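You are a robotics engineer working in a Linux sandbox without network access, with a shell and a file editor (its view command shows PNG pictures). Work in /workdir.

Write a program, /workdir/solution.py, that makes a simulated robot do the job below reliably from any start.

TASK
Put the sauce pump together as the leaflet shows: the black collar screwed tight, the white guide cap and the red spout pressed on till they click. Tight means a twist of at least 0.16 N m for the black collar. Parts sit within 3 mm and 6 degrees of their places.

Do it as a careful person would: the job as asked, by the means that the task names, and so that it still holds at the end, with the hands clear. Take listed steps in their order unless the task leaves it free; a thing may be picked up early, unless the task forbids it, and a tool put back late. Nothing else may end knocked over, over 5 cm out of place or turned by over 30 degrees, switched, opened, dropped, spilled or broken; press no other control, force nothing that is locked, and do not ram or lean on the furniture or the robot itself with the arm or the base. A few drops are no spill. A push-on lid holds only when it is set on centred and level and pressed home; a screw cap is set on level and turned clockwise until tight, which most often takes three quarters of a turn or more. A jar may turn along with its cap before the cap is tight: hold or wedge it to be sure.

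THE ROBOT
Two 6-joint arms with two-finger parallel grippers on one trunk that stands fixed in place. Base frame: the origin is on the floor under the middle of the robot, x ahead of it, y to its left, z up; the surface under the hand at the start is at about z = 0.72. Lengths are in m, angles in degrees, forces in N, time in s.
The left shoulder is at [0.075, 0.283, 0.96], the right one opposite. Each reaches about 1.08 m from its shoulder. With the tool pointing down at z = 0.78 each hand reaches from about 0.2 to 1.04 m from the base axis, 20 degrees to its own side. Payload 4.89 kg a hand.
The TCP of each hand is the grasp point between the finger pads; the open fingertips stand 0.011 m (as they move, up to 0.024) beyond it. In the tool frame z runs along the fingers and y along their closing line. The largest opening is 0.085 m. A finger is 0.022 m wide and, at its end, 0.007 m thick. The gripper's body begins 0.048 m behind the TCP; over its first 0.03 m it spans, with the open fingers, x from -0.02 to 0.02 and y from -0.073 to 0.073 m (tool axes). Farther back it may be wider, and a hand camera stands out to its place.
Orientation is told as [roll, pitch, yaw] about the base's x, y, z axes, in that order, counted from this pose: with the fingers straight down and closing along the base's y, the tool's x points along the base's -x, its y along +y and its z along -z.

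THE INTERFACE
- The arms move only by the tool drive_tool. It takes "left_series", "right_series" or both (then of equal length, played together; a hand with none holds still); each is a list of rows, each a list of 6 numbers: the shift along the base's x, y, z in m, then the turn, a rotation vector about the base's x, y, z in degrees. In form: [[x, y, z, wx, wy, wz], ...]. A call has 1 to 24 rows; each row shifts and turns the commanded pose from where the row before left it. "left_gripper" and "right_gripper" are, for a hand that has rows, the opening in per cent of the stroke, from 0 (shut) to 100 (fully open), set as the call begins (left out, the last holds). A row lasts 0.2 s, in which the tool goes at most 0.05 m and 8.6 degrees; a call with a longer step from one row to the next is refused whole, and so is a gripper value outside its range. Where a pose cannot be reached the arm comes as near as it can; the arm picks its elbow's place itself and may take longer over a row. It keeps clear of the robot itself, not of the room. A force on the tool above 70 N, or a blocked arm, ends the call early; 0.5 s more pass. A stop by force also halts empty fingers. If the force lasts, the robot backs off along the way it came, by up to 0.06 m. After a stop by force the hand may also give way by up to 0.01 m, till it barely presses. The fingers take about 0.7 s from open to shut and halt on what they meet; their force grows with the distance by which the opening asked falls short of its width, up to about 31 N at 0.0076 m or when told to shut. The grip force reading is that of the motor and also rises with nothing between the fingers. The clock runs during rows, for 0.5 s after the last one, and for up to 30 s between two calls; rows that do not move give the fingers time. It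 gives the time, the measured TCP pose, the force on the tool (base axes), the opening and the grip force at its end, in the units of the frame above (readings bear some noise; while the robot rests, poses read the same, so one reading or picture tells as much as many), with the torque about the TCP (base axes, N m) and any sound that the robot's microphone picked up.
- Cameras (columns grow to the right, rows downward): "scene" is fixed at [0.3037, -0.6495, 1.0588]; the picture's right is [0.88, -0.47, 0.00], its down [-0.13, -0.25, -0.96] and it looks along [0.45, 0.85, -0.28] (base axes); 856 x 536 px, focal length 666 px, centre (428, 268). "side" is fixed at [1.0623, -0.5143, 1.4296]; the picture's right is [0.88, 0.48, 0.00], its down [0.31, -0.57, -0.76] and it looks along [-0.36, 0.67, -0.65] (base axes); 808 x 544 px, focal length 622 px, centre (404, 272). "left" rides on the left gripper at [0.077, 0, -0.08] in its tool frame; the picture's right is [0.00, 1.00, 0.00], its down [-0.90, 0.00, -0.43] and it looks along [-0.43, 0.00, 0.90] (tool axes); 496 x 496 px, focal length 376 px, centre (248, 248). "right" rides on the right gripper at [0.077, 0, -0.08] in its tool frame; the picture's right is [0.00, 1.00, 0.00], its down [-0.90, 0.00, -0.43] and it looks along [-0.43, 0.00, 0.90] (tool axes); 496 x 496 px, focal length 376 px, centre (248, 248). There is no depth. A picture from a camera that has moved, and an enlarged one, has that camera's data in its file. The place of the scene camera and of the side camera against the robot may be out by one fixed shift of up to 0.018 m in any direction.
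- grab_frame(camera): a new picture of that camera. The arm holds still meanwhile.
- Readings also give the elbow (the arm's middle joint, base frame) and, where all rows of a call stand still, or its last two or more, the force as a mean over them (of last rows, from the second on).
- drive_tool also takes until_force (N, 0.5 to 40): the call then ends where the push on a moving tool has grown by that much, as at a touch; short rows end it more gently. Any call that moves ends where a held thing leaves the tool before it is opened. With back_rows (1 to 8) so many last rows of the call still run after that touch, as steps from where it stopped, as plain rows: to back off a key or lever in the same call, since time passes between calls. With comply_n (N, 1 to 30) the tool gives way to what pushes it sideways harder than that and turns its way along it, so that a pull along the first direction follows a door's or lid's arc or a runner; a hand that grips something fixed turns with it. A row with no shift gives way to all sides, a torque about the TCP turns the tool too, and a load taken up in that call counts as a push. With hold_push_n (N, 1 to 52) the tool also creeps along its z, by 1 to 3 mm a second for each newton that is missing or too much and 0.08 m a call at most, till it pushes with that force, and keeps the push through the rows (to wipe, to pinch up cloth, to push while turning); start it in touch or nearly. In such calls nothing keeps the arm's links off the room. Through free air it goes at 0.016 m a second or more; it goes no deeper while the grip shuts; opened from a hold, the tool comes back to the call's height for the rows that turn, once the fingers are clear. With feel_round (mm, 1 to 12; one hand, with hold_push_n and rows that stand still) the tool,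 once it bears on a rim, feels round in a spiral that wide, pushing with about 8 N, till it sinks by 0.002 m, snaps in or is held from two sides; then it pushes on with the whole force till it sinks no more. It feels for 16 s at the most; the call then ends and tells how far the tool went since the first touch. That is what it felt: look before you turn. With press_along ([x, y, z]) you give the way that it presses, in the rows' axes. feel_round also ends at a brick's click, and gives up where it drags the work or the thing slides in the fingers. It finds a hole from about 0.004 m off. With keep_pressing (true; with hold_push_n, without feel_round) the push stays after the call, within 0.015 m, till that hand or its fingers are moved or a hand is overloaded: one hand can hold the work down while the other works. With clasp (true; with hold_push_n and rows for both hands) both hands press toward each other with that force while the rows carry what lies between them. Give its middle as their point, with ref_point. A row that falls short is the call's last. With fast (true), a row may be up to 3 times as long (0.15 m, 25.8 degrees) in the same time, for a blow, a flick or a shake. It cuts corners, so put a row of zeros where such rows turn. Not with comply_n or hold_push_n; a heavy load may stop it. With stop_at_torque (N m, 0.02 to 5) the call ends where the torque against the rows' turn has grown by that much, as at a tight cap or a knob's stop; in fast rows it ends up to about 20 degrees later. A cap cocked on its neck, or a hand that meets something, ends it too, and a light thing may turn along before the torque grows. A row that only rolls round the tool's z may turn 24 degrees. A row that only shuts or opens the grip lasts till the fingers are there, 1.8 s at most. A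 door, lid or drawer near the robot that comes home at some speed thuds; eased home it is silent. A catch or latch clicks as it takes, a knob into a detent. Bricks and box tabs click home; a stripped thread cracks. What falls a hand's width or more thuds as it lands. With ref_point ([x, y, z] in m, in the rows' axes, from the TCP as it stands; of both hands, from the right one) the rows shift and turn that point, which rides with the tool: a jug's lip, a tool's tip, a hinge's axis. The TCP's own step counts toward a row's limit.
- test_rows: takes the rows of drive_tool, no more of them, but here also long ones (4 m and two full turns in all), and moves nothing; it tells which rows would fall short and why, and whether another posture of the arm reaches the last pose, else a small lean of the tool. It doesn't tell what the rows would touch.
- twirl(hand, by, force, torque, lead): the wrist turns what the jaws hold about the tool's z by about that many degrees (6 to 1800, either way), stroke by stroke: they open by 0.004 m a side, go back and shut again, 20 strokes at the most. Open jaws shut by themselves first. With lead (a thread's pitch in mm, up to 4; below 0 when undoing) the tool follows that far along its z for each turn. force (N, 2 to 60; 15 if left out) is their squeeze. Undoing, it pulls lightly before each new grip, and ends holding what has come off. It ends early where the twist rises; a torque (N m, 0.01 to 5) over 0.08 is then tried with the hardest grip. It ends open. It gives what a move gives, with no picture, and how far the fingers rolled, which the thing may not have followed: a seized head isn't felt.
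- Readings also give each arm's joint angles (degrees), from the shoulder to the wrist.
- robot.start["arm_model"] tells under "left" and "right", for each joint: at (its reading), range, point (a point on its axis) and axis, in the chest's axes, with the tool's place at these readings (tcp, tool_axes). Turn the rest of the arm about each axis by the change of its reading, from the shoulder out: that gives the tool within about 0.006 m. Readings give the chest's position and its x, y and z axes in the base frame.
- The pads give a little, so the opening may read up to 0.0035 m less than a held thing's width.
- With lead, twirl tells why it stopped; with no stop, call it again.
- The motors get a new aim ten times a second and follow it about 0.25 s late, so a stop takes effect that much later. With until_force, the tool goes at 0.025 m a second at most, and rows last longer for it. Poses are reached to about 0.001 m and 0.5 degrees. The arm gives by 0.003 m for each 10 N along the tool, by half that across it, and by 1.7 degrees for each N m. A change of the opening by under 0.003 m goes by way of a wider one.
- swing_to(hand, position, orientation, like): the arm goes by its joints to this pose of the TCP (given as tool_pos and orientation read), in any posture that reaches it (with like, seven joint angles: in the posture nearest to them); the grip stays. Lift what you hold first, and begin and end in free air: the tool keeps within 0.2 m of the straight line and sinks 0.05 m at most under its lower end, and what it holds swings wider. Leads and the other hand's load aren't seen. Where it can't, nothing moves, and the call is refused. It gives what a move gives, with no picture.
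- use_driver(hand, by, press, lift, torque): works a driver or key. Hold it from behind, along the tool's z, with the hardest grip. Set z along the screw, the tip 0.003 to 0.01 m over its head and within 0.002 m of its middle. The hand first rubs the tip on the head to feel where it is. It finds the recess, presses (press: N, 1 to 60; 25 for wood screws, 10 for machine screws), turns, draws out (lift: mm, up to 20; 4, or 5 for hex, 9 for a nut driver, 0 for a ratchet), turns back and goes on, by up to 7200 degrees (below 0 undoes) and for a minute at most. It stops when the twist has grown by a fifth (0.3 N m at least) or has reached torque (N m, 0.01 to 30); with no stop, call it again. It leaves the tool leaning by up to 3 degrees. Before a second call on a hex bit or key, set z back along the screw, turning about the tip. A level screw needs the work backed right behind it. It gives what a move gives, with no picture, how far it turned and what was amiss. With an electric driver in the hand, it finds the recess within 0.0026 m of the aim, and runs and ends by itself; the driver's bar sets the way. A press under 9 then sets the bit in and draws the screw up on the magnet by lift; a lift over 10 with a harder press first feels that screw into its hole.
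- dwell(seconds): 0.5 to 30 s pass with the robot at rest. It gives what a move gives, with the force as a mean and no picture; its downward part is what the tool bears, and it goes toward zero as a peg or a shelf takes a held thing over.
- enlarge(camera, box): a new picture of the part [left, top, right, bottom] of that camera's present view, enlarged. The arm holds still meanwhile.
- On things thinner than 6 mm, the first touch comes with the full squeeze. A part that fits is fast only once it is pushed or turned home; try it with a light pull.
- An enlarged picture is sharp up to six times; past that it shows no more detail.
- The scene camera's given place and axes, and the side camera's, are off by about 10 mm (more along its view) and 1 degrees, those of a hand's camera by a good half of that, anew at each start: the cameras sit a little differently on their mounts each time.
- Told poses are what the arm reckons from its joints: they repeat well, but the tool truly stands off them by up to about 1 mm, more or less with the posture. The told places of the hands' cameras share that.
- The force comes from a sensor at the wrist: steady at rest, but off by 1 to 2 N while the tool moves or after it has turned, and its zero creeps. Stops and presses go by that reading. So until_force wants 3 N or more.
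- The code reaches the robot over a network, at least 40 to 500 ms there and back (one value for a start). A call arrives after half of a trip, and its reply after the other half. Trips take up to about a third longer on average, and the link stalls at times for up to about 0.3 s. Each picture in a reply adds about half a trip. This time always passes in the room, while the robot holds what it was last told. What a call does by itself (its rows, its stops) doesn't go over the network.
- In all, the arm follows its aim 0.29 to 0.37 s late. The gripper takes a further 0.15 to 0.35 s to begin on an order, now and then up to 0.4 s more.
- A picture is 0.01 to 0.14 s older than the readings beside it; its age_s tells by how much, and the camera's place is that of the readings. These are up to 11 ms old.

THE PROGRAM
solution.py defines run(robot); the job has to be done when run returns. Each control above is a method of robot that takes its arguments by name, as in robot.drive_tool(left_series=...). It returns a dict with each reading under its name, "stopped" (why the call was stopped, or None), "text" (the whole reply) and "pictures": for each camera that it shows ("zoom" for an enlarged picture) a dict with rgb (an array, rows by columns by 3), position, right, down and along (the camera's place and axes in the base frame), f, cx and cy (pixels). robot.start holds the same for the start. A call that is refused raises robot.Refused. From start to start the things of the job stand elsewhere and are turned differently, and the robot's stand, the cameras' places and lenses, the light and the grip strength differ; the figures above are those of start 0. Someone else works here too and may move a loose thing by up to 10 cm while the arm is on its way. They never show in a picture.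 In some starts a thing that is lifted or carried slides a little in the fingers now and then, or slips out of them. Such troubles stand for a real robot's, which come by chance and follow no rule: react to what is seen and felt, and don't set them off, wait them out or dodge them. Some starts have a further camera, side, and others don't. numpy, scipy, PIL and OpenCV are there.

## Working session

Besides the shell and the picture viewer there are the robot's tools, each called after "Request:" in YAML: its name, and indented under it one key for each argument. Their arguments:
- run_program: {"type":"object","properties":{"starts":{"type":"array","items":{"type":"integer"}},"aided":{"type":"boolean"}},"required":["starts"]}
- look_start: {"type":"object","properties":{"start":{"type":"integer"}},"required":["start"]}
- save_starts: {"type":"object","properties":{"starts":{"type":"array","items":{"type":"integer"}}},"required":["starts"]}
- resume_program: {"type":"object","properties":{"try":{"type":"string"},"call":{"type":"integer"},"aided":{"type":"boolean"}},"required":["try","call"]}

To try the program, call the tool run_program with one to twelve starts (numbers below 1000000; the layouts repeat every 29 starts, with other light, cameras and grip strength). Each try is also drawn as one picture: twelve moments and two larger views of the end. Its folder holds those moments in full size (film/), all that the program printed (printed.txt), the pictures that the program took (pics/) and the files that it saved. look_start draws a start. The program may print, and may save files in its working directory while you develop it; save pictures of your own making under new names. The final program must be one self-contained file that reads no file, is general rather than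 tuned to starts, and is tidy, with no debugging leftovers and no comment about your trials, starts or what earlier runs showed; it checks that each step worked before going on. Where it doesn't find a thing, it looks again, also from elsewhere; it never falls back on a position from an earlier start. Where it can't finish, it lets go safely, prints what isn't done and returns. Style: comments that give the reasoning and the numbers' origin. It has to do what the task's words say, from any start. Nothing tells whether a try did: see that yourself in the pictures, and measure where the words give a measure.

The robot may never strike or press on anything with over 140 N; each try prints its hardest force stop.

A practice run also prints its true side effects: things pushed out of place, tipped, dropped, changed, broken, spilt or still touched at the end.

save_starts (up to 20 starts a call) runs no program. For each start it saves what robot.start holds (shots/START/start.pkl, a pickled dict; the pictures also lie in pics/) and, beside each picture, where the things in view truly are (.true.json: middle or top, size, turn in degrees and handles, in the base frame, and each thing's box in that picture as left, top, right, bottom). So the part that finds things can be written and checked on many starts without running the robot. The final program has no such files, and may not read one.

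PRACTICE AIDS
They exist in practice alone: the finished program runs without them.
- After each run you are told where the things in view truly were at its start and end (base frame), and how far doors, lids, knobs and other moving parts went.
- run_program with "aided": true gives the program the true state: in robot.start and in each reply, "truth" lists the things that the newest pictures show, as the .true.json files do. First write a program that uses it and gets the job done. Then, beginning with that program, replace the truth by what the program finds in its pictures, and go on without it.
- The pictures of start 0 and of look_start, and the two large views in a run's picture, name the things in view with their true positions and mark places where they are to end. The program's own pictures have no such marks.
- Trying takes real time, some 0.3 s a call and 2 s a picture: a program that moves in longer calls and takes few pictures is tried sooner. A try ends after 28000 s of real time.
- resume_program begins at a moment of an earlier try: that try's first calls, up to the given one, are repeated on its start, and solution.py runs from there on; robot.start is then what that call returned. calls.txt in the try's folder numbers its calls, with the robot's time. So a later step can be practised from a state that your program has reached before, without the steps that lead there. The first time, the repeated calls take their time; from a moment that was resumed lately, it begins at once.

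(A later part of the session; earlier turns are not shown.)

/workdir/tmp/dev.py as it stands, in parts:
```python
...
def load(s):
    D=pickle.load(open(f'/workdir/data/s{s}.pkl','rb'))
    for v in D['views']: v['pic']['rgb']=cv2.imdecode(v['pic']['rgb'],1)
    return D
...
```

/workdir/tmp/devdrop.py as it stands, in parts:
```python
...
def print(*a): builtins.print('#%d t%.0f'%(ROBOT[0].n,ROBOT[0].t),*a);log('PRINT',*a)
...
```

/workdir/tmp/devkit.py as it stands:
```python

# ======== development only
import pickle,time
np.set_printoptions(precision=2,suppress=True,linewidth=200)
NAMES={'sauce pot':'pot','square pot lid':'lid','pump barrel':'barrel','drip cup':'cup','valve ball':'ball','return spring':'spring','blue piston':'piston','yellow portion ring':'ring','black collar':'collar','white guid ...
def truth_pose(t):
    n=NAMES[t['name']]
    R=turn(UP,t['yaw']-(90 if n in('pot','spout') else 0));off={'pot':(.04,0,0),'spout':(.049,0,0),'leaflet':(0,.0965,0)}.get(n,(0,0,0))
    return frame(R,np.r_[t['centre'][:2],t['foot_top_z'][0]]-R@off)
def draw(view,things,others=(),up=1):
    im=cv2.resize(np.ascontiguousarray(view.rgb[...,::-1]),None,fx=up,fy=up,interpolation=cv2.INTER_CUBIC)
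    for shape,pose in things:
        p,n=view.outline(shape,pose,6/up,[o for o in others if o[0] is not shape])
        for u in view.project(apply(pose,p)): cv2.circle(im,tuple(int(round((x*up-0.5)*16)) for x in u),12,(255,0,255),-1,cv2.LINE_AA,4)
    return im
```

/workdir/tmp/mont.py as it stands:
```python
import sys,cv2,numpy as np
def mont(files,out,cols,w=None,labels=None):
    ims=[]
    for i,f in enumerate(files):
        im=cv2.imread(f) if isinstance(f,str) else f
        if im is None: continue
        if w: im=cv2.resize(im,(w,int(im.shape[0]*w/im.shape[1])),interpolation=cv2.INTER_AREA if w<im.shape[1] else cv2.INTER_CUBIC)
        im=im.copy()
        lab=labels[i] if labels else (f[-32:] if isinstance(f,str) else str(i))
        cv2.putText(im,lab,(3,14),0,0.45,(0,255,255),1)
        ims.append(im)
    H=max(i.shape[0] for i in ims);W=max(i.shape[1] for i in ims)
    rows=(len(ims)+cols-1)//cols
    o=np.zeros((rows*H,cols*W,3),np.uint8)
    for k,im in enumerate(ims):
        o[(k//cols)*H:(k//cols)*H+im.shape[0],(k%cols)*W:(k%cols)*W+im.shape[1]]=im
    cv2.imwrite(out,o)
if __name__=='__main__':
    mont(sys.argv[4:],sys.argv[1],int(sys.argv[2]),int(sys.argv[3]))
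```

```bash
cd /workdir; sed -n 381,760p src/h_job.py
```

```text
            raise Trouble(f"the fingers missed the {name}")
        arm.load, arm.held = name, inverse(arm.pose) @ pose
        on_axis = apply(arm.held, UP * apply(inverse(arm.held), (0, 0, 0.01))[2])
        arm.held[1, 3] -= on_axis[1]    # the fingers centre what they close on

    def pick(self, name, plan):
        arm = plan.arm
        held = inverse(plan.tool) @ self.poses[name]
        self.mishaps[name].append(plan.tool)        # unless it goes well
        self.travel(arm, back_off(plan.tool, HOVER), plan.opening)
        # A last look from here takes out the arm's own error, and tells if the part has been moved meanwhile.
        before = self.poses[name]
        try:
            self.poses[name] = self.look_at(arm, name, before, level_freedom(name, before), 0.005)
        except Unseen:
            if arm.preview(arm.pose).sees(apply(before, SHAPES[name].corners), self.things(name)).mean() > 0.4:
                raise
        self.grasp(arm, name, self.poses[name], self.poses[name] @ inverse(held))
        pose = self.poses.pop(name)
        self.doubts[name], self.mishaps[name] = [], []
        arm.lift(0.02, 0.007)
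        if np.linalg.norm((pose - self.place(name))[:2, 3]) < 0.03:     # it is taken off the pump
            arm.lift(max(STEPS[name].entry - self.height(pose), 0))
        else:
            self.origins[name] = pose

    def let_go(self, arm):
        name = arm.load
        self.poses[name] = arm.pose @ arm.held
        arm.release(STEPS[name].width + 0.01)
        arm.lift(HOVER)

    def meeting(self, giver):
        """Tool poses for the hand that holds a part and for the parked one that is to take it."""
        taker, width, options = self.other(giver), STEPS[giver.load].width, []
        things, hand = self.things() + self.fixtures, hand_balls(width + 0.016)
        gives = np.array([frame(axes, place) for axes in Rotation.random(300, 0).as_matrix() for place in MEETINGS])
        costs, joints = rate(giver, gives, approach(gives), hand, things, reserve=4)
        gives, costs = gives[np.isfinite(costs)], (costs + effort(giver.joints, joints))[np.isfinite(costs)]
        for rank, taking in enumerate(takings(giver.load, giver.held)):
            takes = gives @ taking
            total, joints = rate(taker, takes, approach(takes), hand, things, reserve=4)
            total += costs + effort(taker.joints, joints) + rank / 4
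            options += [(total[k], gives[k], takes[k]) for k in np.argsort(total)[:4] if np.isfinite(total[k])]
        for _, give, take in sorted(options, key=lambda option: option[0]):
            with contextlib.suppress(NoWay):
                route(giver, give, things + taker.body(taker.pose), width)
                route(taker, back_off(take, HOVER + 0.02), things + giver.body(give), width + 0.016)
                return give, take
        raise NoWay(f"the hands cannot meet with the {giver.load}")

    def hand_over(self, giver):
        """Passes the held part to the other hand, which takes it from its top. Tells whether there was a way."""
        taker, name = self.other(giver), giver.load
        try:
            self.park(taker)
            give, take = self.meeting(giver)
            self.go(giver, give)
            with contextlib.suppress(Unseen):       # the fingers have 8 mm to spare
                if self.measure_load(giver):
                    raise Trouble(f"the {name} has slid in the fingers")
            self.go(taker, back_off(take, HOVER + 0.02), STEPS[name].width + 0.016)
        except NoWay:
            return False
        self.grasp(taker, name, giver.pose @ giver.held, take)
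        giver.release(STEPS[name].width + 0.008)
        giver.move(back_off(giver.aim, HOVER + 0.02), 0.015)
        return True

    def set_down(self, arm):
        """Sets the held part down: upright where there is room if that can be, else as it was found, else as it is."""
        name, now = arm.load, arm.pose @ arm.held
        spots = self.spots(arm, name, now)
        try:
            pose = self.choose_place(arm, spots, 5, HOVER)
        except NoWay:
            if arm.held[2, 2] > -0.7 and self.hand_over(arm):       # it was held from its side or its foot
                return self.set_down(self.other(arm))
            as_it_is = [spot @ resting(name, TOOL_DOWN @ arm.held[:3, :3]) for spot in spots]
            pose = self.choose_place(arm, [self.origins.get(name, now)] + as_it_is, 5, HOVER)
        self.travel(arm, shifted(pose, UP * 0.03) @ inverse(arm.held))
        with contextlib.suppress(Unseen):       # the touch will tell when it is down
            self.measure_load(arm)
        if not arm.touch(shifted(pose, UP * 0.006) @ inverse(arm.held)):
            arm.touch(shifted(pose, -UP * 0.012) @ inverse(arm.held), 3.5, 0.0015)
        self.let_go(arm)

    def fetch(self, name):
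        """Gets a part into a hand in a grip that serves for fitting it; returns that arm."""
        for moves in range(4):
            self.unload()
            self.locate(name)
            plan = self.plan(name, STAGING * (1 + 3 * moves))
            if not plan:
                self.make_room(name)
                continue
            with contextlib.suppress(NoWay):        # the next plan avoids this grip
                self.pick(name, plan)
                if plan.direct:
                    return plan.arm
        raise Trouble(f"the {name} cannot be held the right way")

    def hindrances(self):
        """For how many parts the pot stands badly: too far for a hand to come from straight above, or in their way."""
        collar = self.place("collar", STEPS["collar"].entry + LOOK + 0.03)[:3, 3]
        count = int(all(arm.kinematics.margin(arm.kinematics.solve(arm.facing(collar)))[0] < 6 for arm in self.arms))
        for name in STEPS:
            if name in self.poses and np.linalg.norm(self.poses[name][:3, 3] - self.poses["pot"][:3, 3]) < 0.22:
                others = [other for other in STEPS if other != name]
                count += not self.plan(name, 0, others) and bool(self.plan(name, 0, others + ["pot"]))
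        return count

    def draw_pot_near(self):
        """If the pot stands badly, draws it by one of its walls a little way to where it stands better."""
        pot, arm, least, best = self.poses["pot"], self.arms[0], self.hindrances(), None
        inward = bearing(arm.kinematics.base - pot[:3, 3])
        things = self.things("pot")

        def gaps(shift):
            return np.array([gap(SHAPES["pot"], shifted(pot, shift), *thing) for thing in things])

        # Less than 5 cm, so that it is still in its place.
        for shift in [way * heading(inward + angle) for way in (0.042, 0.028) for angle in (0, 25, -25, 50, -50, 80, -80)]:
            if least and all(np.all(gaps(shift * share) >= np.minimum(gaps(0), 0.004)) for share in (0.25, 0.5, 0.75, 1)):
                self.poses["pot"] = shifted(pot, shift)
                count = self.hindrances()
                if count < least:
                    least, best = count, shift
        self.poses["pot"] = pot
        if best is None:
            return
        tools = np.array([pot @ frame(turn(UP, side)) @ frame(origin=(along, 0.0585, 0.108))
                          @ frame(turn([0, 1, 0], lean) @ turn(UP, flip) @ TOOL_DOWN)
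                          for side in range(0, 360, 90) for along in (0, -0.02, 0.02) for lean in (0, -15, 15) for flip in (0, 180)])
        ways = np.tile([0.02 * UP, HOVER * UP, best, best + HOVER * UP], (len(tools), 1, 1))
        costs, joints = rate(arm, tools, ways, hand_balls(0.025, 0.003), self.obstacles(arm, "pot"))
        # A pull through the pot's middle does not turn it.
        costs += effort(arm.joints, joints) + 50 * np.abs(np.cross(tools[:, :3, 3] - pot[:3, 3], unit(best))[:, 2])
        if np.isfinite(costs).any():
            self.drag(arm, tools[np.argmin(costs)], best)

    def drag(self, arm, tool, shift):
        wall = inverse(self.poses["pot"]) @ tool
        self.travel(arm, shifted(tool, UP * 0.1), 0.025)
        self.measure_pot(arm, 0.005)
        tool = self.poses["pot"] @ wall
        arm.move(shifted(tool, UP * 0.03))
        if not arm.touch(tool):
            arm.open_to(0)
            self.dragged = arm.opening > 0.0015     # the wall is 3 mm thick
        if self.dragged:
            arm.move(shifted(tool, shift), 0.004)
            arm.open_to(0.025)
            self.move_pump(arm.pose @ inverse(wall))
        arm.lift(0.1)
        if not self.dragged:
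            raise Trouble("the fingers missed the pot's wall")
        self.measure_pot(arm, 0.012)

    def measure_pot(self, arm, span):
        pot = self.poses["pot"]
        self.move_pump(self.look_at(arm, "pot", pot, level_freedom("pot", pot) * span / 0.005, span))

    # -------- fitting

    def height(self, pose):
        return pose[2, 3] - self.poses["pot"][2, 3]

    def overlook(self, arm, tool):
        """The nearest pose to this one at which the held part hides little of its mate."""
        mate, back = STEPS[arm.load].mate, bearing(-tool[:3, 0])
        tools = np.array([tool] + [shifted(tool, way * heading(back + angle)) for way in (0.015, 0.03, 0.05, 0.08)
                                   for angle in (0, 45, -45, 90, -90, 135, -135, 180)])
        hand = np.vstack([hand_balls(arm.opening), load_balls(arm.load, arm.held)])
        able = np.isfinite(rate(arm, tools, np.tile(-0.01 * UP, (len(tools), 1, 1)), hand, self.obstacles(arm), 0.2)[0])
        seen = able * [len(arm.preview(tool).outline(SHAPES[mate], self.poses[mate], 2, self.things(mate))[0]) for tool in tools]
        return tools[np.argmax(seen >= 0.7 * seen.max())]

    def lower(self, arm, tool, depth):
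        """Lowers the held part along tool(height); tells whether it has got to this depth."""
        name, step = arm.load, STEPS[arm.load]
        heights, end = [min(self.height(arm.pose @ arm.held), step.entry + LOOK)], depth - 0.004 * (not step.drop)
        while heights[-1] > end:
            # A stop takes effect 0.33 s late: at 1 mm a row that adds 5 N, which no part minds.
            ticklish = any(abs(heights[-1] - spot) < 0.009 for spot in (step.entry, step.entry - 0.015, depth))
            heights.append(max(heights[-1] - (0.001 if ticklish else 0.004), end))
        touched = arm.follow([tool(height) for height in heights], until_force=6)
        if name in CLICKING and "snap" not in arm.heard and self.height(arm.pose @ arm.held) < depth + 0.007:
            arm.touch(shifted(arm.aim, -UP * 0.012), 12, 0.001)     # from 22 N on, the fingers would slide
        if name in CLICKING and "snap" in arm.heard:
            return True
        if not touched or self.height(arm.pose @ arm.held) > depth + 0.003:
            self.measure_load(arm)
        return self.height(arm.pose @ arm.held) < depth + (0.0015 if name in CLICKING else 0.003)

    def insert(self, arm):
        """Lines the held part up with the pump, lowers it into its place and lets go."""
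        name, step = arm.load, STEPS[arm.load]
        depth = THREAD_START if name == "collar" else step.home + step.drop

        def tool(height):
            share = np.clip((height - step.entry + 0.04) / 0.025, 0, 1)     # a part on the rod draws it upright
            return shifted(self.place(name, height) @ spin, aside + share * lean) @ inverse(arm.held)

        aside = lean = np.zeros(3)
        for _ in range(3):
            pose = self.choose_place(arm, [self.place(name, depth)], step.period or 5, step.entry - depth + LOOK)
            spin = frame((inverse(self.place(name)) @ pose)[:3, :3])
            self.lookouts[name] = arm, inverse(self.poses["pot"]) @ shifted(tool(depth), UP * HOVER)
            self.travel(arm, self.overlook(arm, tool(step.entry + LOOK)))
            if not self.measure_load(arm):
                break
        lean = self.measure_pump(arm)
        arm.move(tool(step.entry + LOOK))
        along = unit(arm.pose[:3, 0] * (1, 1, 0))
        pecks = [(x * along + y * np.cross(UP, along)) / 1000 for x, y in PECKS]
        for _ in range(14):
            arm.heard = ""
            if self.lower(arm, tool, depth):
                break
            push = arm.force
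            arm.lift(0.006, 0.003)
            push = (push - arm.force) * (1, 1, 0)
            # A chamfer pushes the part toward the hole; at rest the readings scatter by about 0.4 N.
            guided = np.linalg.norm(push) > 1.2 and np.linalg.norm(aside) < 0.0035
            aside = aside + 0.001 * unit(push) if guided else pecks.pop(0) if pecks else np.zeros(3)
        else:
            raise Trouble(f"the {name} does not go on")
        if name in CLICKING + ("collar",):
            self.fast.add(name)
        self.let_go(arm)

    def clasp_collar(self, arm, height):
        """Sets the open hand upright around the collar, whose foot is at this height."""
        width = STEPS["collar"].width
        axes = align(arm.aim[:3, 2], -UP) @ arm.aim[:3, :3]
        if arm.touch(frame(axes, self.place("collar", height + fingertip(width))[:3, 3]), opening=width + 0.013):
            raise Trouble("the fingers met something on their way to the collar")

    def screw(self):
        """Turns the collar until the twist has been reached twice running, each time with a new grip."""
        arm, rolled, stops = self.go_to_lookout("collar"), 0, 0
        start = self.height(self.poses["collar"])
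        while stops < 2:
            if rolled > 2.5 * THREAD_TURN:
                raise Trouble("the collar does not get tight")
            # The hand creeps up while it twirls, so it is set back every two strokes.
            self.clasp_collar(arm, max(start - rolled / 360 * THREAD_PITCH / 1000, STEPS["collar"].home))
            turned, tight = arm.twirl(60 if stops else 310)
            rolled, stops = rolled + max(turned, 30), (stops + 1) * tight
        arm.lift(HOVER)

    def aim_spout(self):
        """Turns the spout, which is on but has swung aside, toward the cup."""
        arm, width = self.go_to_lookout("spout"), STEPS["spout"].width
        axis = self.place("spout")
        back = axis @ frame(turn(UP, -bearing((inverse(axis) @ self.poses["spout"])[:3, 0]))) @ inverse(axis)
        tool = shifted(self.poses["pot"] @ self.lookouts["spout"][1], -UP * (HOVER - 0.001))
        arm.move(shifted(inverse(back) @ tool, UP * 0.045))
        if arm.touch(inverse(back) @ tool):
            raise Trouble("the fingers met something on their way to the spout")
        arm.open_to(width - 0.008)
        arm.move(tool, stop_at_torque=0.2)
        arm.release(width + 0.01)
        arm.lift(HOVER)

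    def go_to_lookout(self, name):
        arm, tool = self.lookouts[name]
        tool = self.poses["pot"] @ tool
        if STEPS[name].drop:        # the camera has to look straight down the barrel
            eye = self.place(name, STEPS[name].entry + 0.15)
            tools = spun(eye, TURNS) @ frame(TOOL_DOWN) @ frame(origin=-arm.mount[:3, 3])
            costs, joints = rate(arm, tools, np.tile(-0.01 * UP, (len(tools), 1, 1)), hand_balls(arm.opening), self.obstacles(arm))
            tool = tools[np.argmin(costs + effort(arm.joints, joints))]
        if np.linalg.norm(difference(arm.pose, tool)[:3]) > 0.015:
            self.travel(arm, tool, max(arm.opening, STEPS[name].width + 0.01))
        return arm

    def check(self, name):
        """Looks whether a part that has been let go sits in its place."""
        arm, step = self.go_to_lookout(name), STEPS[name]
        home = self.place(name, step.home)
        around = apply(home, SHAPES[name].corners)
        around[:, 2] = np.maximum(around[:, 2], around[:, 2].max() - 0.05)
        views = [arm.look(around, 0.012)]
        if name in SUNK:
            shape, bar = SUNK[name]
            return max(share for _, share in fit_widely(shape, home, views, [0.002, 0.002, 0, 0, 0, 0], 0.004, ())) > bar
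        freedom = np.array([0.002, 0.002, 0.003, 2, 2, 3 * bool(step.period)])
        pose, share = self.fit(name, home, views, freedom, 0.008)
        if share < CLEAR:       # it may have stuck a little higher up, and crooked
            stuck, better = self.fit(name, shifted(home, UP * 0.008), views, 3 * freedom, 0.012)
            if better > max(share, SURE[name]) + 0.1:
                pose, share = stuck, better
        if share < (0.67 if name == "cup" else SURE[name]):     # the empty seat matches the cup by 0.58
            return False
        self.poses[name] = pose
        miss = difference(home, self.poses[name])
        return np.linalg.norm(miss[:2]) < 0.003 and -0.005 < miss[2] < 0.003 and np.linalg.norm(miss[3:]) < 4

    def fit_part(self, name):
        # After trouble, a part that was being offered to the pump may have dropped into its place.
        offered = name in self.lookouts and not any(arm.load for arm in self.arms)
        if name not in self.fast and not (offered and self.check(name)):
            self.insert(self.fetch(name))
        if name == "collar":
            self.screw()
        if not self.check(name):
            if name == "spout" and name in self.fast and angle_between(self.poses[name][:3, 0], self.place(name)[:3, 0]) > 3:
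                self.aim_spout()
            raise Trouble(f"the {name} does not sit right")
        self.fitted.append(name)
        self.level = TABLE
        self.move_pump(self.poses["pot"])

    # -------- the whole

    def withdraw(self):
        """Takes the hands straight up out of whatever they were at."""
        for arm in self.arms:
            way = [pose for pose in straight(arm.aim, shifted(arm.aim, UP * (TABLE + 0.28 - arm.aim[2, 3])), 0.015)
                   if pose[2, 3] > arm.aim[2, 3] and arm.kinematics.margin(arm.kinematics.solve(pose))[0] > 0]
            if way and not arm.load:
                arm.open_to(arm.opening + 0.008)
            arm.follow(way)

    def unload(self):
        for arm in self.arms:
            if arm.load:
                self.set_down(arm)

    def persist(self, what, action, *arguments):
        """Does a step; after trouble, looks over the table and tries again. Tells whether it got done."""
        for attempt in range(8):
            try:
                if attempt:
                    self.withdraw()
                    with contextlib.suppress(NoWay):        # a survey may yet show room for the part
                        self.unload()
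                    self.survey()
                action(*arguments)
                return True
            except Trouble as trouble:
                print(f"{what}: {trouble}")
        return False

    def prepare(self):
        if not self.surveys:
            self.calibrate()
            self.survey()
        if "pot" not in self.poses:
            raise Trouble("the pot is nowhere to be seen")
        if not self.dragged:
            self.draw_pot_near()

    def leave(self):
        self.unload()
        for arm in sorted(self.arms, key=lambda arm: arm.pose[2, 3]):
            self.park(arm)

    def work(self):
        if self.persist("looking round", self.prepare):
            for name in STEPS:
                if name not in self.fitted and not self.persist(name, self.fit_part, name):
                    break
        self.persist("leaving", self.leave)
        missing = [name for name in STEPS if name not in self.fitted]
        print("Not fitted: " + ", ".join(missing) if missing else "The pump is put together.")


def run(robot):
    Job(robot).work()
```

```bash
cd /workdir; cat tmp/sub.py; cat tmp/t15.py; cat tmp/devrun.py; head -40 runs/032_start67/log.txt; cat runs/032_start67/printed.txt | head -30; ls runs/032_start67 | head -50
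```

```text
def sub(p,pairs):
    s=open(p).read()
    for a,b in pairs:
        assert s.count(a)==1,(p,a,s.count(a))
        s=s.replace(a,b)
    open(p,'w').write(s)
import sys
sys.argv=sys.argv[:1]
exec(open('tmp/tp.py').read())
def restore(path,s):
    st=pickle.load(open(path,'rb'));job=fake(s)
    vars(job).update(st['job']);job.fixtures=[(SMOKER if h is None else Shape([Box(-h,h,at)]),p) for h,at,p in job.fixtures];job.lookouts={n:(job.arms[a],p) for n,(a,p) in job.lookouts.items()}
    for a,d in zip(job.arms,st['arms']): vars(a).update({k:v for k,v in d.items()})
    return job
# ======== logging harness
BORE=False
LOG=open('log.txt','w');TRUTH={};COUNT=[0];ROBOT=[None]
import builtins,traceback
def log(*a): builtins.print('#%d t%.0f'%(ROBOT[0].n,ROBOT[0].t),*a,file=LOG,flush=True)
def print(*a): builtins.print('#%d t%.0f'%(ROBOT[0].n,ROBOT[0].t),*a);log('PRINT',*a)
class Logged:
    def __init__(s,robot): s.robot=robot;s.start=robot.start;s.Refused=robot.Refused;s.n=0;s.t=0;ROBOT[0]=s
    def __getattr__(s,k):
        f=getattr(s.robot,k)
        def call(**a):
            if s.t>2600: raise SystemError('time')
            r=f(**a);s.n+=1;s.t=r.get('t',s.t)
            if r.get('pictures'):
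                for t in r.get('truth') or []: TRUTH[NAMES.get(t['name'],t['name'])]=dict(t,n=s.n)
            if k in('drive_tool','twirl','dwell'):
                h='right' if 'right_series' in a or a.get('hand')=='right' else 'left'
                extra={x:y for x,y in r.items() if not x.startswith(('left_','right_','chest','left joints','right joints')) and x not in('t','text','truth','pictures') and not x.startswith('stopped in') and y}
                opt={x:(round(y,1) if isinstance(y,float) else y) for x,y in a.items() if not x.endswith('series')}
                log('   ',k[:5],h[0],len(a.get(h+'_series',[])),opt or '',r[h+'_tool_pos'],'F',r[h+'_ft_force'],'T',r[h+'_torque'],'o',r[h+'_opening'],{x:(y[:y.find(';')][-40:] if x=='stopped' and 'was asked' in y else y) for x,y in extra.items()} or '')
            return r
        return call
def wrapfit(f):
    def fit(self,name,pose,views,freedom,span,*a,**k):
        caller=[c for c in [x.name for x in traceback.extract_stack()][::-1] if c not in('measure','look_at','fit')][0]
        t0=time.process_time();p,share=f(self,name,pose,views,freedom,span,*a,**k);COUNT[0]+=1;tr=TRUTH.get(name);err=''
        if tr and tr['n']==self.robot.n:
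            off={'pot':(.04,0,.0525),'spout':(.049,0,.0135)}.get(name,SHAPES[name].middle)
            err='ERR %s tilt %.0f true %s'%(((apply(p,off)-tr['centre'])*1e3).round(1),angle_between(p[:3,2],UP),tr['tilt'])
            if name in('pot','spout','lid'): err+=' yaw %.1f'%wrap(bearing(p[:3,0])-tr['yaw'],90)
        log('FIT f%03d %s %s share %.2f moved'%(COUNT[0],caller,name,share),(difference(pose,p)*[1e3,1e3,1e3,1,1,1]).round(1),'at',(p[:3,3]*1000).round(1),err,'%.1fs'%(time.process_time()-t0))
        if views:
            ims=[cv2.resize(draw(v,[(SHAPES[name],p)],self.things(name)),(496,496)) for v in views]
            cv2.imwrite('f%03d_%s.jpg'%(COUNT[0],name),np.hstack(ims))
            pickle.dump(dict(name=name,pose=pose,found=p,share=share,freedom=freedom,span=span,truth=tr,poses=self.poses,loads=[(a.load,a.pose@a.held) for a in self.arms if a.load],
                views=[dict(tool=v.tool,pose=v.pose,f=v.f,centre=v.centre,rgb=cv2.imencode('.jpg',v.rgb,[1,95])[1],opening=v.opening) for v in views]),open('f%03d.pkl'%COUNT[0],'wb'))
        return p,share
    return fit
import sys
Job.fit=wrapfit(Job.fit)
def wraplook(f):
    def look(self,*a,**k):
        v=f(self,*a,**k);v.opening=self.opening;return v
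    return look
Arm.look=wraplook(Arm.look)
def traced(name):
    f=getattr(Job,name)
    def g(self,*a,**k):
        if name=='fit_part': save(self,a[0]+str(self.robot.n))
        if name=='fit_part' and a[0] in('ball','spring') and a[0] not in self.lookouts and BORE:
            self.lookouts[a[0]]=self.lookouts['collar'];keep=dict(self.poses);log('EMPTY BORE');self.check(a[0]);self.poses=keep;del self.lookouts[a[0]]
        t0=time.process_time();r=f(self,*a,**k)
        if name=='plan':
            if sys._getframe(1).f_code.co_name=='fetch': log('PLAN',a[0],r and (r.arm.hand,'cost %.1f lean %.0f'%(r.cost,angle_between(-r.tool[:3,2],self.poses[a[0]][:3,2])),r.opening,r.direct),'%.1fs'%(time.process_time()-t0))
        elif name=='survey':
            log('SURVEY %.0fs'%(time.process_time()-t0),{n:(None if n not in self.poses else ((apply(self.poses[n],{'pot':(.04,0,.0525),'spout':(.049,0,.0135)}.get(n,SHAPES[n].middle))-TRUTH[n]['centre'])*1e3).round().astype(int).tolist() if n in TRUTH else self.poses[n][:3,3].round(3).tolist()) for n in SHAPES if n!='leaflet'})
        elif name=='calibrate': log('CAL',[round(x.mount_share,2) for x in self.arms])
        elif name=='fit_part': log('DONE',a[0])
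        elif name=='lower': log('LOWER',a[0].load,r,'rest %.1f'%((self.height(a[0].pose@a[0].held)-a[2])*1e3))
        elif name=='check': log('CHECK',a[0],r)
        else: log(name.upper(),*[x for x in a if isinstance(x,str)])
        return r
    setattr(Job,name,g)
for n in('plan','survey','calibrate','fit_part','set_down','drag','lower','check'): traced(n)
def save(job,tag):
    pickle.dump(dict(n=job.robot.n,model=MODEL,arms=[{k:v for k,v in vars(a).items() if k not in('robot','kinematics')} for a in job.arms],job={**{k:v for k,v in vars(job).items() if k not in('robot','arms','prepare')},'fixtures':[(getattr(s.solids[0],'half',None),s.solids[0].at,p) for s,p in job.fixtures],'lookouts':{n:(job.arms.index(a),p) for n,(a,p) in job.lookouts.items()}}),open('state_'+tag+'.pkl','wb'))
def run(robot):
    global MODEL
    robot=Logged(robot);state=globals().get('STATE')
    if state:
        r=robot.dwell(seconds=.5);state=pickle.loads(base64.b64decode(STATES[min(STATES,key=lambda t:abs(t-r['t']))]))
        MODEL=state['model'];robot.n=state['n']+1;robot.start={**MODEL,**r}
    else: MODEL={k:robot.start[k] for k in('arm_model','chest axes','chest position')}
    job=Job(robot)
    if state:
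        vars(job).update(state['job']);job.prepare=lambda:None;job.fixtures=[(SMOKER if h is None else Shape([Box(-h,h,at)]),p) for h,at,p in job.fixtures];job.lookouts={n:(job.arms[a],p) for n,(a,p) in job.lookouts.items()}
        for a,d in zip(job.arms,state['arms']): vars(a).update(d)
    try: job.work()
    except Exception as e: traceback.print_exc(file=LOG);print('CRASH',repr(e)[:100])
#4 t0 CAL [0.97, 0.97]
#4 t0 DROPS {np.str_('spout'): 'carry', np.str_('collar'): 'carry', np.str_('ball'): 'carry', np.str_('cup'): 'carry', np.str_('barrel'): 'carry'}
#5 t17     drive r 8  [0.4204, -0.42, 1.1] F [0.1, 0.1, -0.7] T [-0.01, 0.03, -0.01] o 0.0851 
#6 t20     drive l 8 {'left_gripper': 100.0} [0.5203, 0.3599, 1.1205] F [1.3, 0.9, 1.2] T [-0.15, 0.15, 0.02] o 0.0851 
#8 t23     drive l 9 {'left_gripper': 100.0} [0.66, 0.1595, 1.0999] F [-0.3, -0.3, -0.5] T [0.03, -0.04, 0.0] o 0.0851 
#10 t27     drive l 10 {'left_gripper': 100.0} [0.7998, 0.4199, 1.1003] F [0.7, -0.3, 0.3] T [0.03, 0.09, -0.01] o 0.0851 
#12 t33     drive l 19 {'left_gripper': 100.0} [0.9405, 0.4599, 1.0792] F [0.4, -5.3, -5.2] T [0.68, -0.43, 0.39] o 0.0851 
#14 t39     drive l 24 {'left_gripper': 100.0} [0.9419, 0.2858, 1.0797] F [-0.3, 2.7, 2.3] T [-0.26, 0.19, -0.17] o 0.0851 
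#15 t44     drive l 19 {'left_gripper': 100.0} [0.9201, 0.1599, 1.0786] F [-0.8, 5.9, 6.1] T [-0.6, 0.44, -0.41] o 0.0851 
#17 t50     drive l 22  [0.4202, 0.4195, 1.0993] F [0.7, 0.2, 0.5] T [-0.02, 0.09, 0.01] o 0.0851 
#18 t54     drive r 14 {'right_gripper': 100.0} [0.4003, -0.0004, 1.1204] F [0.4, -0.2, 0.6] T [0.05, 0.03, -0.03] o 0.0851 
#20 t58     drive r 9 {'right_gripper': 100.0} [0.4999, -0.2198, 1.1002] F [0.1, -0.4, -0.3] T [0.05, 0.04, 0.0] o 0.0851 
#22 t62     drive r 10 {'right_gripper': 100.0} [0.7804, -0.1804, 1.0999] F [0.2, -0.3, -0.3] T [0.02, 0.02, -0.02] o 0.0851 
#24 t68     drive r 22 {'right_gripper': 100.0} [0.6989, -0.079, 1.0999] F [2.3, 2.5, 5.2] T [-0.44, 0.35, -0.25] o 0.0851 
#25 t68 SURVEY 24s {'parts board': [0, 0, 0], 'lid board': [1, 1, 0], 'pot': [0, 0, 0], 'lid': [0, 0, 2], 'barrel': [0, 0, 0], 'collar': [0, 0, -1], 'ball': [1, 0, 0], 'spring': [0, -1, 0], 'piston': [-1, 0, 0], 'cap': [1, 0, -1], 'ring': [1, -1, -1], 'cup': [0, 0, 1], 'spout': [-1, -1, 0]}
#26 t101     drive r 24  [0.4454, -0.4098, 1.1092] F [-1.3, 0.0, 0.2] T [0.01, -0.18, -0.04] o 0.0851 
#27 t103     drive r 3  [0.4196, -0.4195, 1.1002] F [0.2, 0.5, 0.5] T [-0.06, 0.03, 0.0] o 0.0851 
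#27 t103 PRINT looking round: the left arm has no free way
#28 t106     drive l 5 {'left_gripper': 100.0} [0.4914, 0.387, 1.1189] F [0.6, 1.3, 1.0] T [-0.22, 0.07, 0.02] o 0.0851 
#30 t114     drive l 5  [0.4201, 0.4197, 1.0992] F [0.2, -0.2, 0.6] T [0.03, 0.03, -0.01] o 0.0851 
#31 t118     drive r 14 {'right_gripper': 100.0} [0.3703, 0.0277, 1.12] F [0.9, -0.4, 0.4] T [0.07, 0.11, -0.08] o 0.0851 
#33 t122     drive r 9 {'right_gripper': 100.0} [0.47, -0.1923, 1.0997] F [-0.5, -0.4, 0.5] T [0.07, -0.06, -0.02] o 0.0851 
#35 t125     drive r 10 {'right_gripper': 100.0} [0.7506, -0.1523, 1.0998] F [-0.5, -0.4, 0.4] T [0.03, -0.08, -0.03] o 0.0851 
#37 t132     drive r 22 {'right_gripper': 100.0} [0.6707, -0.0533, 1.0997] F [1.6, 0.9, 5.8] T [-0.23, 0.25, -0.21] o 0.0851 
#38 t132 SURVEY 18s {'parts board': [-1, 0, 0], 'lid board': [-1, -1, 0], 'pot': [-1, -1, 0], 'lid': [0, -3, 2], 'barrel': [0, -1, 0], 'collar': [0, 0, -1], 'ball': [0, 0, 0], 'spring': [0, 0, 0], 'piston': [-1, -1, 0], 'cap': [1, 0, -1], 'ring': [0, -1, 0], 'cup': [0, -1, 0], 'spout': [-1, -1, 0]}
#39 t157     drive r 24  [0.451, -0.4063, 1.1095] F [-0.6, -0.3, 1.0] T [0.04, -0.1, -0.07] o 0.0851 
#40 t158     drive r 4  [0.4202, -0.4202, 1.1] F [-0.7, 0.2, -0.3] T [-0.02, -0.09, -0.02] o 0.0851 
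#40 t158 PRINT looking round: the left arm has no free way
#41 t161     drive l 4 {'left_gripper': 100.0} [0.5229, 0.3202, 1.1194] F [0.5, 1.0, 0.3] T [-0.17, 0.08, 0.01] o 0.0851 
#43 t169     drive l 4  [0.4204, 0.4194, 1.0994] F [0.3, -0.1, 0.5] T [0.01, 0.05, 0.0] o 0.0851 
#44 t172     drive r 12 {'right_gripper': 100.0} [0.403, -0.0399, 1.1206] F [-0.2, -0.7, 0.3] T [0.13, -0.05, -0.03] o 0.0851 
#46 t176     drive r 9 {'right_gripper': 100.0} [0.5031, -0.2603, 1.0999] F [0.1, -0.2, -0.7] T [0.02, 0.06, 0.01] o 0.0851 
#48 t179     drive r 10 {'right_gripper': 100.0} [0.7835, -0.2204, 1.0994] F [-1.0, 0.7, -0.7] T [-0.11, -0.14, -0.01] o 0.0851 
#50 t186     drive r 22 {'right_gripper': 100.0} [0.702, -0.1195, 1.0992] F [0.8, 1.6, 5.7] T [-0.27, 0.18, -0.25] o 0.0851 
#51 t186 SURVEY 18s {'parts board': [-1, 0, 0], 'lid board': [1, 0, 0], 'pot': [-1, -2, 0], 'lid': [-1, 0, 2], 'barrel': [0, 0, 0], 'collar': [0, 0, -1], 'ball': [0, 0, 0], 'spring': [1, -1, 0], 'piston': [-1, 0, 0], 'cap': [1, 0, -1], 'ring': [0, -2, 0], 'cup': [-10, 3, 11], 'spout': [-1, -1, 0]}
#52 t210     drive r 24  [0.4398, -0.4126, 1.1061] F [-0.8, 0.2, -0.1] T [-0.02, -0.13, -0.05] o 0.0851 
#53 t212     drive r 3  [0.4196, -0.4198, 1.0993] F [-1.1, 0.5, -1.2] T [-0.05, -0.15, 0.0] o 0.0851 
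#53 t212 PRINT looking round: the left arm has no free way
#54 t215     drive l 5 {'left_gripper': 100.0} [0.5455, 0.3911, 1.1197] F [0.7, 1.4, 1.8] T [-0.24, 0.06, 0.03] o 0.0851 
#56 t222     drive l 5  [0.4202, 0.4201, 1.0997] F [0.9, 0.4, 0.3] T [-0.04, 0.14, 0.0] o 0.0851 
#27 t103 looking round: the left arm has no free way
#40 t158 looking round: the left arm has no free way
#53 t212 looking round: the left arm has no free way
#107 t360 barrel: the barrel was let fall
#164 t523 collar: the collar was let fall
#234 t818 ball: the ball was let fall
#364 t1174 cup: the cup was let fall
#405 t1301 spout: the spout was let fall
#436 t1413 spout: the spout is nowhere to be seen
#473 t1566 spout: the spout is nowhere to be seen
#495 t1651 CRASH SystemError('gave up on spout')
calls.txt
f001.pkl
f001_pot.jpg
f002.pkl
f002_pot.jpg
f003.pkl
f003_lid.jpg
f004.pkl
f004_lid.jpg
f005.pkl
f005_lid.jpg
f006.pkl
f006_lid.jpg
f007.pkl
f007_pot.jpg
f008.pkl
f008_lid.jpg
f009.pkl
f009_barrel.jpg
f010.pkl
f010_barrel.jpg
f011.pkl
f011_barrel.jpg
f012.pkl
f012_barrel.jpg
f013.pkl
f013_barrel.jpg
f014.pkl
f014_barrel.jpg
f015.pkl
f015_barrel.jpg
f016.pkl
f016_barrel.jpg
f017.pkl
f017_barrel.jpg
f018.pkl
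f018_lid.jpg
f019.pkl
f019_barrel.jpg
f020.pkl
f020_collar.jpg
f021.pkl
f021_collar.jpg
f022.pkl
f022_collar.jpg
f023.pkl
f023_collar.jpg
f024.pkl
f024_collar.jpg
f025.pkl
```

```bash
cd /workdir; cat tmp/tp.py; cat tmp/dev.py | head -120
```

```text
exec(open('tmp/dev.py').read())
class R: pass
def fake(s):
    r=R();r.start=pickle.load(open(f'/workdir/shots/{s}/start.pkl','rb'))
    job=Job(r);D=load(s);V=views(D,s,'survey')[:9];job.search=Search([V[0::2],V[1::2]]);job.table=job.search.table
    job.poses=pickle.load(open(f'data/p{s}.pkl','rb'));job.out=[]
    for n,tr in D['truth'].items():
        if NAMES.get(n)=='ball': job.poses['ball']=frame(origin=np.array(tr['centre'])-UP*.008)
        elif NAMES.get(n) in SHAPES and tr['tilt']==0: job.poses[NAMES[n]]=truth_pose(tr)
        elif NAMES.get(n) in SHAPES and tr['tilt']<45:
            n=NAMES[n];best=None;c=np.array(tr['centre'])
            for a in range(0,360,15):
                Rm=turn(heading(a),tr['tilt'])@turn(UP,tr['yaw']-(90 if n=='spout' else 0));p=frame(Rm,c-Rm@SHAPES[n].middle)
                g=clearance(np.c_[apply(p,SHAPES[n].corners),np.zeros(len(SHAPES[n].corners))],[(SHAPES[b],job.poses[b]) for b in('parts board','lid board','pot')])
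                if best is None or g>best[0]: best=(g,p)
            job.poses[n]=best[1]
    for arm in job.arms:
        def follow(poses,opening=None,arm=arm,**k):
            arm.aim=arm.pose=(poses or [arm.pose])[-1];arm.heard+='snap';arm.joints=arm.kinematics.solve(arm.pose)[0];arm.opening=opening or arm.opening;job.rows+=len(poses)
            if not np.isfinite(arm.joints).all(): job.out.append('UNREACHABLE');arm.joints=arm.kinematics.home
            return False
        def open_to(o,arm=arm): arm.opening=o if arm.opening<o else o+.008
        def look(*a,arm=arm):
            v=R();v.eye=apply(arm.pose,MOUNT[:3,3]);return v
        arm.follow,arm.open_to,arm.look=follow,open_to,look
        arm.twirl=lambda d,arm=arm:(d,True)
    job.fit=lambda name,pose,views,*a:(pose.copy(),1 if views else 0);job.rows=0
    def pick(name,plan,pick=job.pick):
        job.out.append('%s%s%.0f/%.0f '%('' if name==job.cur else name+'>',plan.arm.hand[0],angle_between(-plan.tool[:3,2],job.poses[name][:3,2]),plan.cost));pick(name,plan)
    job.pick=pick
    def set_down(arm,f=job.set_down):
        n=arm.load;f(arm);p=job.poses[n];job.poses[n]=shifted(p,UP*(level_under(p[None,:3,3],job.things())[0]-apply(p,SHAPES[n].corners)[:,2].min()))
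    job.set_down=set_down
    def hand_over(arm,f=job.hand_over):
        t=time.time()
        r=f(arm);job.out.append('%s(%.0fs) '%('HO' if r else 'noHO',time.time()-t));return r
    job.hand_over=hand_over;job.evidence=lambda *a:0
    return job
if __name__=='__main__':
  for s in map(int,sys.argv[1:]):
    job=fake(s);t=time.time()
    P,job.poses=job.poses,{}
    for arm in job.arms:
        for o in OUTLOOKS[arm.hand]:
            try: job.travel(arm,arm.facing(*o))
            except Trouble as e: job.out.append(f'outlook {o} {e}')
    job.poses=P;job.fixtures=[TRUNK,*job.search.room(P['leaflet'])];job.check=lambda n:(job.go_to_lookout(n),True)[1]
    if hasattr(job,'draw_pot_near'):
        job.drag=lambda arm,tool,shift:(job.out.append('DRAG%s '%(shift[:2]*1e3).round()),job.poses.__setitem__('pot',shifted(job.poses['pot'],shift)))
        job.draw_pot_near()
    for n in STEPS:
        job.out.append(n[:4]+':');job.cur=n;st=STEPS[n]
        try:
            job.fit_part(n);continue
        except Trouble as e:
            job.out.append('FAIL(%s)'%e);pose=job.place(n,st.home)
            for arm in job.arms: arm.load=None;arm.follow([arm.facing(PARK[arm.hand])])
        job.poses[n]=shifted(pose,-UP*(job.height(pose)-st.home));job.fitted.append(n)
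    print(s,''.join(job.out),job.rows,'%.0fs'%(time.time()-t),flush=True)
import glob,pickle,sys,time
for f in sorted(glob.glob('/workdir/src/*.py')): exec(compile(open(f).read(),f,'exec'))
sys.path.insert(0,'/workdir/tmp')
from mont import mont
np.set_printoptions(precision=2,suppress=True,linewidth=170)
def load(s):
    D=pickle.load(open(f'/workdir/data/s{s}.pkl','rb'))
    for v in D['views']: v['pic']['rgb']=cv2.imdecode(v['pic']['rgb'],1)
    return D
def draw(view,things,up=1,pix=4,others=()):
    im=cv2.resize(np.ascontiguousarray(view.rgb[...,::-1]),None,fx=up,fy=up,interpolation=cv2.INTER_CUBIC)
    for shape,pose in things:
        p,n=view.outline(shape,pose,pix,[o for o in others if o[0] is not shape])
        for u in view.project(apply(pose,p)):
            cv2.circle(im,tuple(int(round((x*up-0.5)*16)) for x in u),12,(255,0,255),-1,cv2.LINE_AA,4)
    return im
def fit_dims(make,P,free,inst,sig=0.001,reach=0.001,rounds=3,verbose=True):
    """inst: list of dict(views,pose,freedom,expected,others)"""
    P=dict(P);P0=dict(P)
    for it in range(rounds):
        sh=make(P);shs=[make({**P,k:P[k]+1e-7}) for k in free]
        H=np.eye(len(free))/sig**2;g=np.array([P0[k]-P[k] for k in free])/sig**2;shares=[]
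        for I in inst:
            I['pose'],I['share']=fit_pose(sh,I['pose'],I['views'],I['freedom'],reach,I.get('others',()),I['expected']);pose=I['pose'];shares.append(I['share'])
            J=[];r=[];w=[]
            for v in I['views']:
                pitch=4/v.scale(apply(pose,sh.middle));eye=apply(inverse(pose),v.eye)
                p,t=sh.edges(eye,pitch);pp=[s.edges(eye,pitch)[0] for s in shs]
                if any(len(x)!=len(p) for x in pp) or not len(p): continue
                uv=v.project(apply(pose,p));n=unit(v.project(apply(pose,p+1e-4*t))-uv)[:,::-1]*[1,-1]
                ok=v.sees(apply(pose,p),I.get('others',()));px=max(1.8,reach*(0.8 if it<rounds-1 else .4)*v.scale(apply(pose,sh.middle)))
                o,c=v.find_edges(uv,n,px)
                J.append(np.c_[np.array([np.sum((v.project(apply(pose,x))-uv)*n,1)/1e-7 for x in pp]).T,np.array([np.sum((v.project(apply(nudged(pose,s),p))-uv)*n,1)/1e-6 for s in np.eye(6)*1e-6]).T]);r.append(o);w.append(c*ok/(1+(o/px*1.5)**2)**2/9)
            if not J: continue
            J,r,w=np.vstack(J),np.concatenate(r),np.concatenate(w);k=len(free)
            A=J.T@(J*w[:,None]);b=J.T@(r*w);st=1/np.maximum(np.r_[I['freedom'][:3],np.radians(I['freedom'][3:])],1e-7)**2
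            gap=inverse(pose)@I['expected'];A[k:,k:]+=np.diag(st);b[k:]+=st*np.r_[gap[:3,3],Rotation.from_matrix(gap[:3,:3]).as_rotvec()]
            S=A[:k,k:]@np.linalg.inv(A[k:,k:]);H+=A[:k,:k]-S@A[k:,:k];g+=b[:k]-S@b[k:]
        d=np.linalg.solve(H,g)
        for k,x in zip(free,d): P[k]+=x
        if verbose and it in(0,rounds-2,rounds-1): print(it,{k:round(P[k]*1000,2) for k in free},'share %.2f min %.2f'%(np.median(shares),min(shares)))
    return P
import os
if os.path.exists('/workdir/data/mounts.pkl'): MOUNTS=pickle.load(open('/workdir/data/mounts.pkl','rb'))
FING=[(Shape([Box((-.013,s*.042,-.06),(.013,s*.07,.0115)) for s in(-1,1)]),np.eye(4))]
def views(D,s,kind):
    return [View(v['pic'],MOUNTS[s,v['hand']],fingers(.085)) for v in D['views'] if v['kind']==kind]
_draw0=draw
exec(open('/workdir/tmp/devkit.py').read());draw=_draw0
import json
def runview(path,mount,opening=None):
    j=json.load(open(path[:-4]+'.json'));j['rgb']=cv2.imread(path)[...,::-1].copy()
    return View(j,mount,fingers(opening) if opening else [])
def loadfit(path):
    F=pickle.load(open(path,'rb'));V=[]
    for d in F['views']:
        mount=inverse(d['tool'])@d['pose'];nom=d['tool']@MOUNT
        v=View(dict(right=nom[:3,0],down=nom[:3,1],along=nom[:3,2],position=nom[:3,3],rgb=cv2.imdecode(d['rgb'],1),f=d['f'],cx=d['centre'][0],cy=d['centre'][1]),mount,fingers(d['opening']));v.mount=mount;V.append(v)
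    F['views']=V;F['others']=[(SHAPES[n],p) for n,p in list(F['poses'].items())+F['loads'] if n!=F['name']]
    return F
def centre(n,p): return apply(p,{'pot':(.04,0,.0525),'spout':(.049,0,.0135)}.get(n,SHAPES[n].middle))
```

```bash
cd /workdir; sed -n 41,80p runs/032_start67/log.txt | cut -c1-220; ls runs/032_start67/state*; python3 - <<'E'
import pickle
F=pickle.load(open('runs/032_start67/f001.pkl','rb'));print({n:p[:3,3].round(3).tolist() for n,p in F['poses'].items()})
E
```

```text
#57 t227     drive r 15 {'right_gripper': 100.0} [0.425, 0.0317, 1.12] F [0.1, -0.6, 0.5] T [0.1, -0.01, -0.02] o 0.0851 
#59 t230     drive r 9 {'right_gripper': 100.0} [0.5254, -0.1888, 1.0996] F [-0.1, -0.1, -1.5] T [0.01, 0.04, 0.0] o 0.0851 
#61 t234     drive r 10 {'right_gripper': 100.0} [0.8051, -0.1486, 1.1002] F [-0.2, 0.5, 0.1] T [-0.07, -0.04, -0.03] o 0.0851 
#63 t240     drive r 22 {'right_gripper': 100.0} [0.7251, -0.0492, 1.1002] F [1.9, 1.6, 5.6] T [-0.28, 0.31, -0.22] o 0.0851 
#64 t240 SURVEY 23s {'parts board': [-1, 0, 0], 'lid board': [-1, -2, 0], 'pot': [-1, -1, 0], 'lid': [1, -4, 2], 'barrel': [0, -1, 0], 'collar': [0, 0, -1], 'ball': [0, 0, 0], 'spring': [1, 0, 1], 'piston': [-1, 0, 0], '
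#65 t268     drive r 24  [0.4516, -0.4098, 1.112] F [0.1, 0.2, -0.2] T [-0.02, 0.02, -0.05] o 0.0851 
#66 t270     drive r 3  [0.4206, -0.4202, 1.1004] F [-0.5, 0.5, -0.5] T [-0.08, -0.06, -0.01] o 0.0851 
#67 t274     drive l 19 {'left_gripper': 29.4} [0.8293, 0.0578, 0.9278] F [-0.1, 2.7, 2.5] T [-0.4, 0.02, 0.01] o 0.0252 
#68 t274 FIT f001 measure_pot pot share 0.91 moved [1.2 2.4 0.2 0.  0.  0.4] at [885.3  32.6 720.2] ERR [-0.1  0.8  0.7] tilt 0 true 0 yaw 0.1 0.4s
#69 t277     drive l 2  [0.8304, 0.06, 0.858] F [0.0, 2.3, 2.6] T [-0.37, 0.03, 0.02] o 0.0252 
#70 t279     drive l 7 {'until_force': 5} [0.8296, 0.0606, 0.8275] F [0.0, 0.1, 0.1] T [0.0, -0.01, -0.01] o 0.0252 
#71 t281     drive l 1 {'left_gripper': 0.0} [0.8303, 0.0595, 0.8278] F [2.8, -1.7, -0.3] T [-0.02, 0.04, 0.01] o 0.0039 
#72 t284     drive l 11  [0.7941, 0.0766, 0.8277] F [10.6, -5.4, -0.3] T [0.07, -0.14, -0.1] o 0.0039 
#73 t287     drive l 1 {'left_gripper': 29.4} [0.7941, 0.0765, 0.8277] F [0.2, -0.2, -0.2] T [0.05, 0.02, -0.01] o 0.0249 
#74 t289     drive l 7  [0.7914, 0.0775, 0.9279] F [0.1, -0.4, -0.2] T [0.06, 0.01, -0.02] o 0.0249 
#75 t289 FIT f002 measure_pot pot share 0.89 moved [-2.  -0.2  0.4  0.   0.  -0. ] at [848.7  49.  720.4] ERR [0.5 0.3 0.9] tilt 0 true 0 yaw -0.1 0.4s
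#75 t289 DRAG
#76 t293     drive l 8 {'left_gripper': 100.0} [0.823, 0.2987, 0.9004] F [-0.4, 0.5, 0.6] T [-0.05, -0.03, 0.0] o 0.0851 
#78 t298     drive l 15 {'left_gripper': 100.0} [0.8262, 0.316, 0.9004] F [0.9, -5.8, -6.3] T [0.82, -0.17, 0.19] o 0.0851 
#79 t298 FIT f003 inspect lid share 0.75 moved [-0.2  3.4 -0.3 -1.   0.7  0.4] at [871.5 304.  728.8] ERR [0.5 0.  1.3] tilt 0 true 0 yaw 0.0 0.6s
#79 t298 FIT f004 inspect lid share 0.74 moved [ 0.   0.   0.8  0.   0.  -0. ] at [871.5 304.  728.8] ERR [0.5 0.  1.3] tilt 0 true 0 yaw 0.0 0.5s
#79 t298 PLAN lid ('left', 'cost 0.8 lean 0', 0.058, True) 0.1s
#80 t302     drive l 2 {'left_gripper': 68.2} [0.8719, 0.3045, 0.8248] F [0.8, -6.2, -5.9] T [0.92, 0.03, -0.04] o 0.0585 
#81 t302 FIT f005 pick lid share 0.87 moved [ 0.  -0.6 -0.9 -0.  -0.  -0. ] at [871.5 303.4 727.8] ERR [ 0.5 -0.6  0.3] tilt 0 true 0 yaw -0.0 0.3s
#82 t306     drive l 1  [0.8717, 0.3034, 0.8075] F [0.2, -6.5, -6.1] T [0.97, -0.06, -0.04] o 0.0585 
#83 t308     drive l 9 {'until_force': 5} [0.8717, 0.3033, 0.7628] F [0.2, 0.4, 0.4] T [-0.07, 0.02, 0.0] o 0.0585 
#84 t311     drive l 1 {'left_gripper': 40.0} [0.8717, 0.3033, 0.763] F [-0.1, -0.1, 0.1] T [-0.02, 0.11, 0.01] o 0.0403 
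#85 t313     drive l 3  [0.8715, 0.3033, 0.7825] F [0.0, 0.9, -3.4] T [-0.12, 0.01, -0.01] o 0.0403 
#86 t316     drive l 11  [0.8489, 0.0491, 0.9153] F [0.3, 1.0, -2.6] T [-0.14, 0.06, -0.01] o 0.0403 
#87 t316 FIT f006 measure_load lid share 0.79 moved [-0.2  0.1  0.5 -0.1 -0.2  0. ] at [848.4  49.3 880.6] ERR [0.5 0.4 0.1] tilt 0 true 0 yaw -0.4 0.4s
#88 t316 FIT f007 measure_pump pot share 0.86 moved [-0.2 -0.6  0.4  0.   0.   0. ] at [848.5  48.4 720.4] ERR [ 0.3 -0.3  0.9] tilt 0 true 0 yaw -0.1 0.4s
#89 t320     drive l 1  [0.8493, 0.048, 0.9141] F [0.2, 1.3, -2.6] T [-0.19, 0.03, -0.01] o 0.0403 
#90 t325     drive l 24 {'until_force': 6} [0.8486, 0.0481, 0.8547] F [0.0, -0.1, -2.0] T [0.02, -0.02, 0.02] o 0.0403 
#91 t328     drive l 8 {'until_force': 6} [0.8488, 0.0482, 0.8519] F [0.0, 0.1, -1.6] T [-0.09, 0.03, -0.02] o 0.0403 {'stopped': 'the tool changed by as much as was asked'}
#91 t328 LOWER lid True rest 0.3
#92 t330     drive l 1 {'left_gripper': 61.2} [0.8488, 0.0482, 0.8521] F [-0.1, 0.0, -0.3] T [0.01, -0.01, -0.01] o 0.0524 
#93 t331     drive l 4  [0.8487, 0.0481, 0.9119] F [0.1, 0.1, -0.5] T [-0.02, 0.01, -0.02] o 0.0524 
#94 t331 FIT f008 check lid share 0.83 moved [ 0.1 -0.3  0.  -0.2 -0.2  0.2] at [848.6  48.1 816.9] ERR [0.6 0.1 0.4] tilt 0 true 0 yaw 0.1 0.6s
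#94 t331 CHECK lid True
#94 t331 DONE lid
runs/032_start67/state_ball221.pkl
runs/032_start67/state_ball257.pkl
runs/032_start67/state_barrel127.pkl
runs/032_start67/state_barrel94.pkl
runs/032_start67/state_cap309.pkl
runs/032_start67/state_collar151.pkl
runs/032_start67/state_collar186.pkl
runs/032_start67/state_cup350.pkl
runs/032_start67/state_cup386.pkl
runs/032_start67/state_lid75.pkl
runs/032_start67/state_piston287.pkl
runs/032_start67/state_ring330.pkl
runs/032_start67/state_spout391.pkl
runs/032_start67/state_spout426.pkl
runs/032_start67/state_spout458.pkl
runs/032_start67/state_spring262.pkl
{'leaflet': [1.074, -0.026, 0.72], 'parts board': [0.646, -0.06, 0.72], 'lid board': [0.966, 0.249, 0.72], 'pot': [0.884, 0.03, 0.72], 'lid': [0.872, 0.301, 0.729], 'spout': [0.817, -0.175, 0.721], 'ring': [0.706, 0.061, 0.72], 'piston': [0.503, -0.171, 0.72], 'barrel': [0.719, 0.201, 0.72], 'collar': [0.554, -0.109, 0.727], 'cap': [0.622, 0.162, 0.718], 'spring': [0.871, -0.126, 0.721], 'ball': [0.66, 0.053, 0.728]}
```

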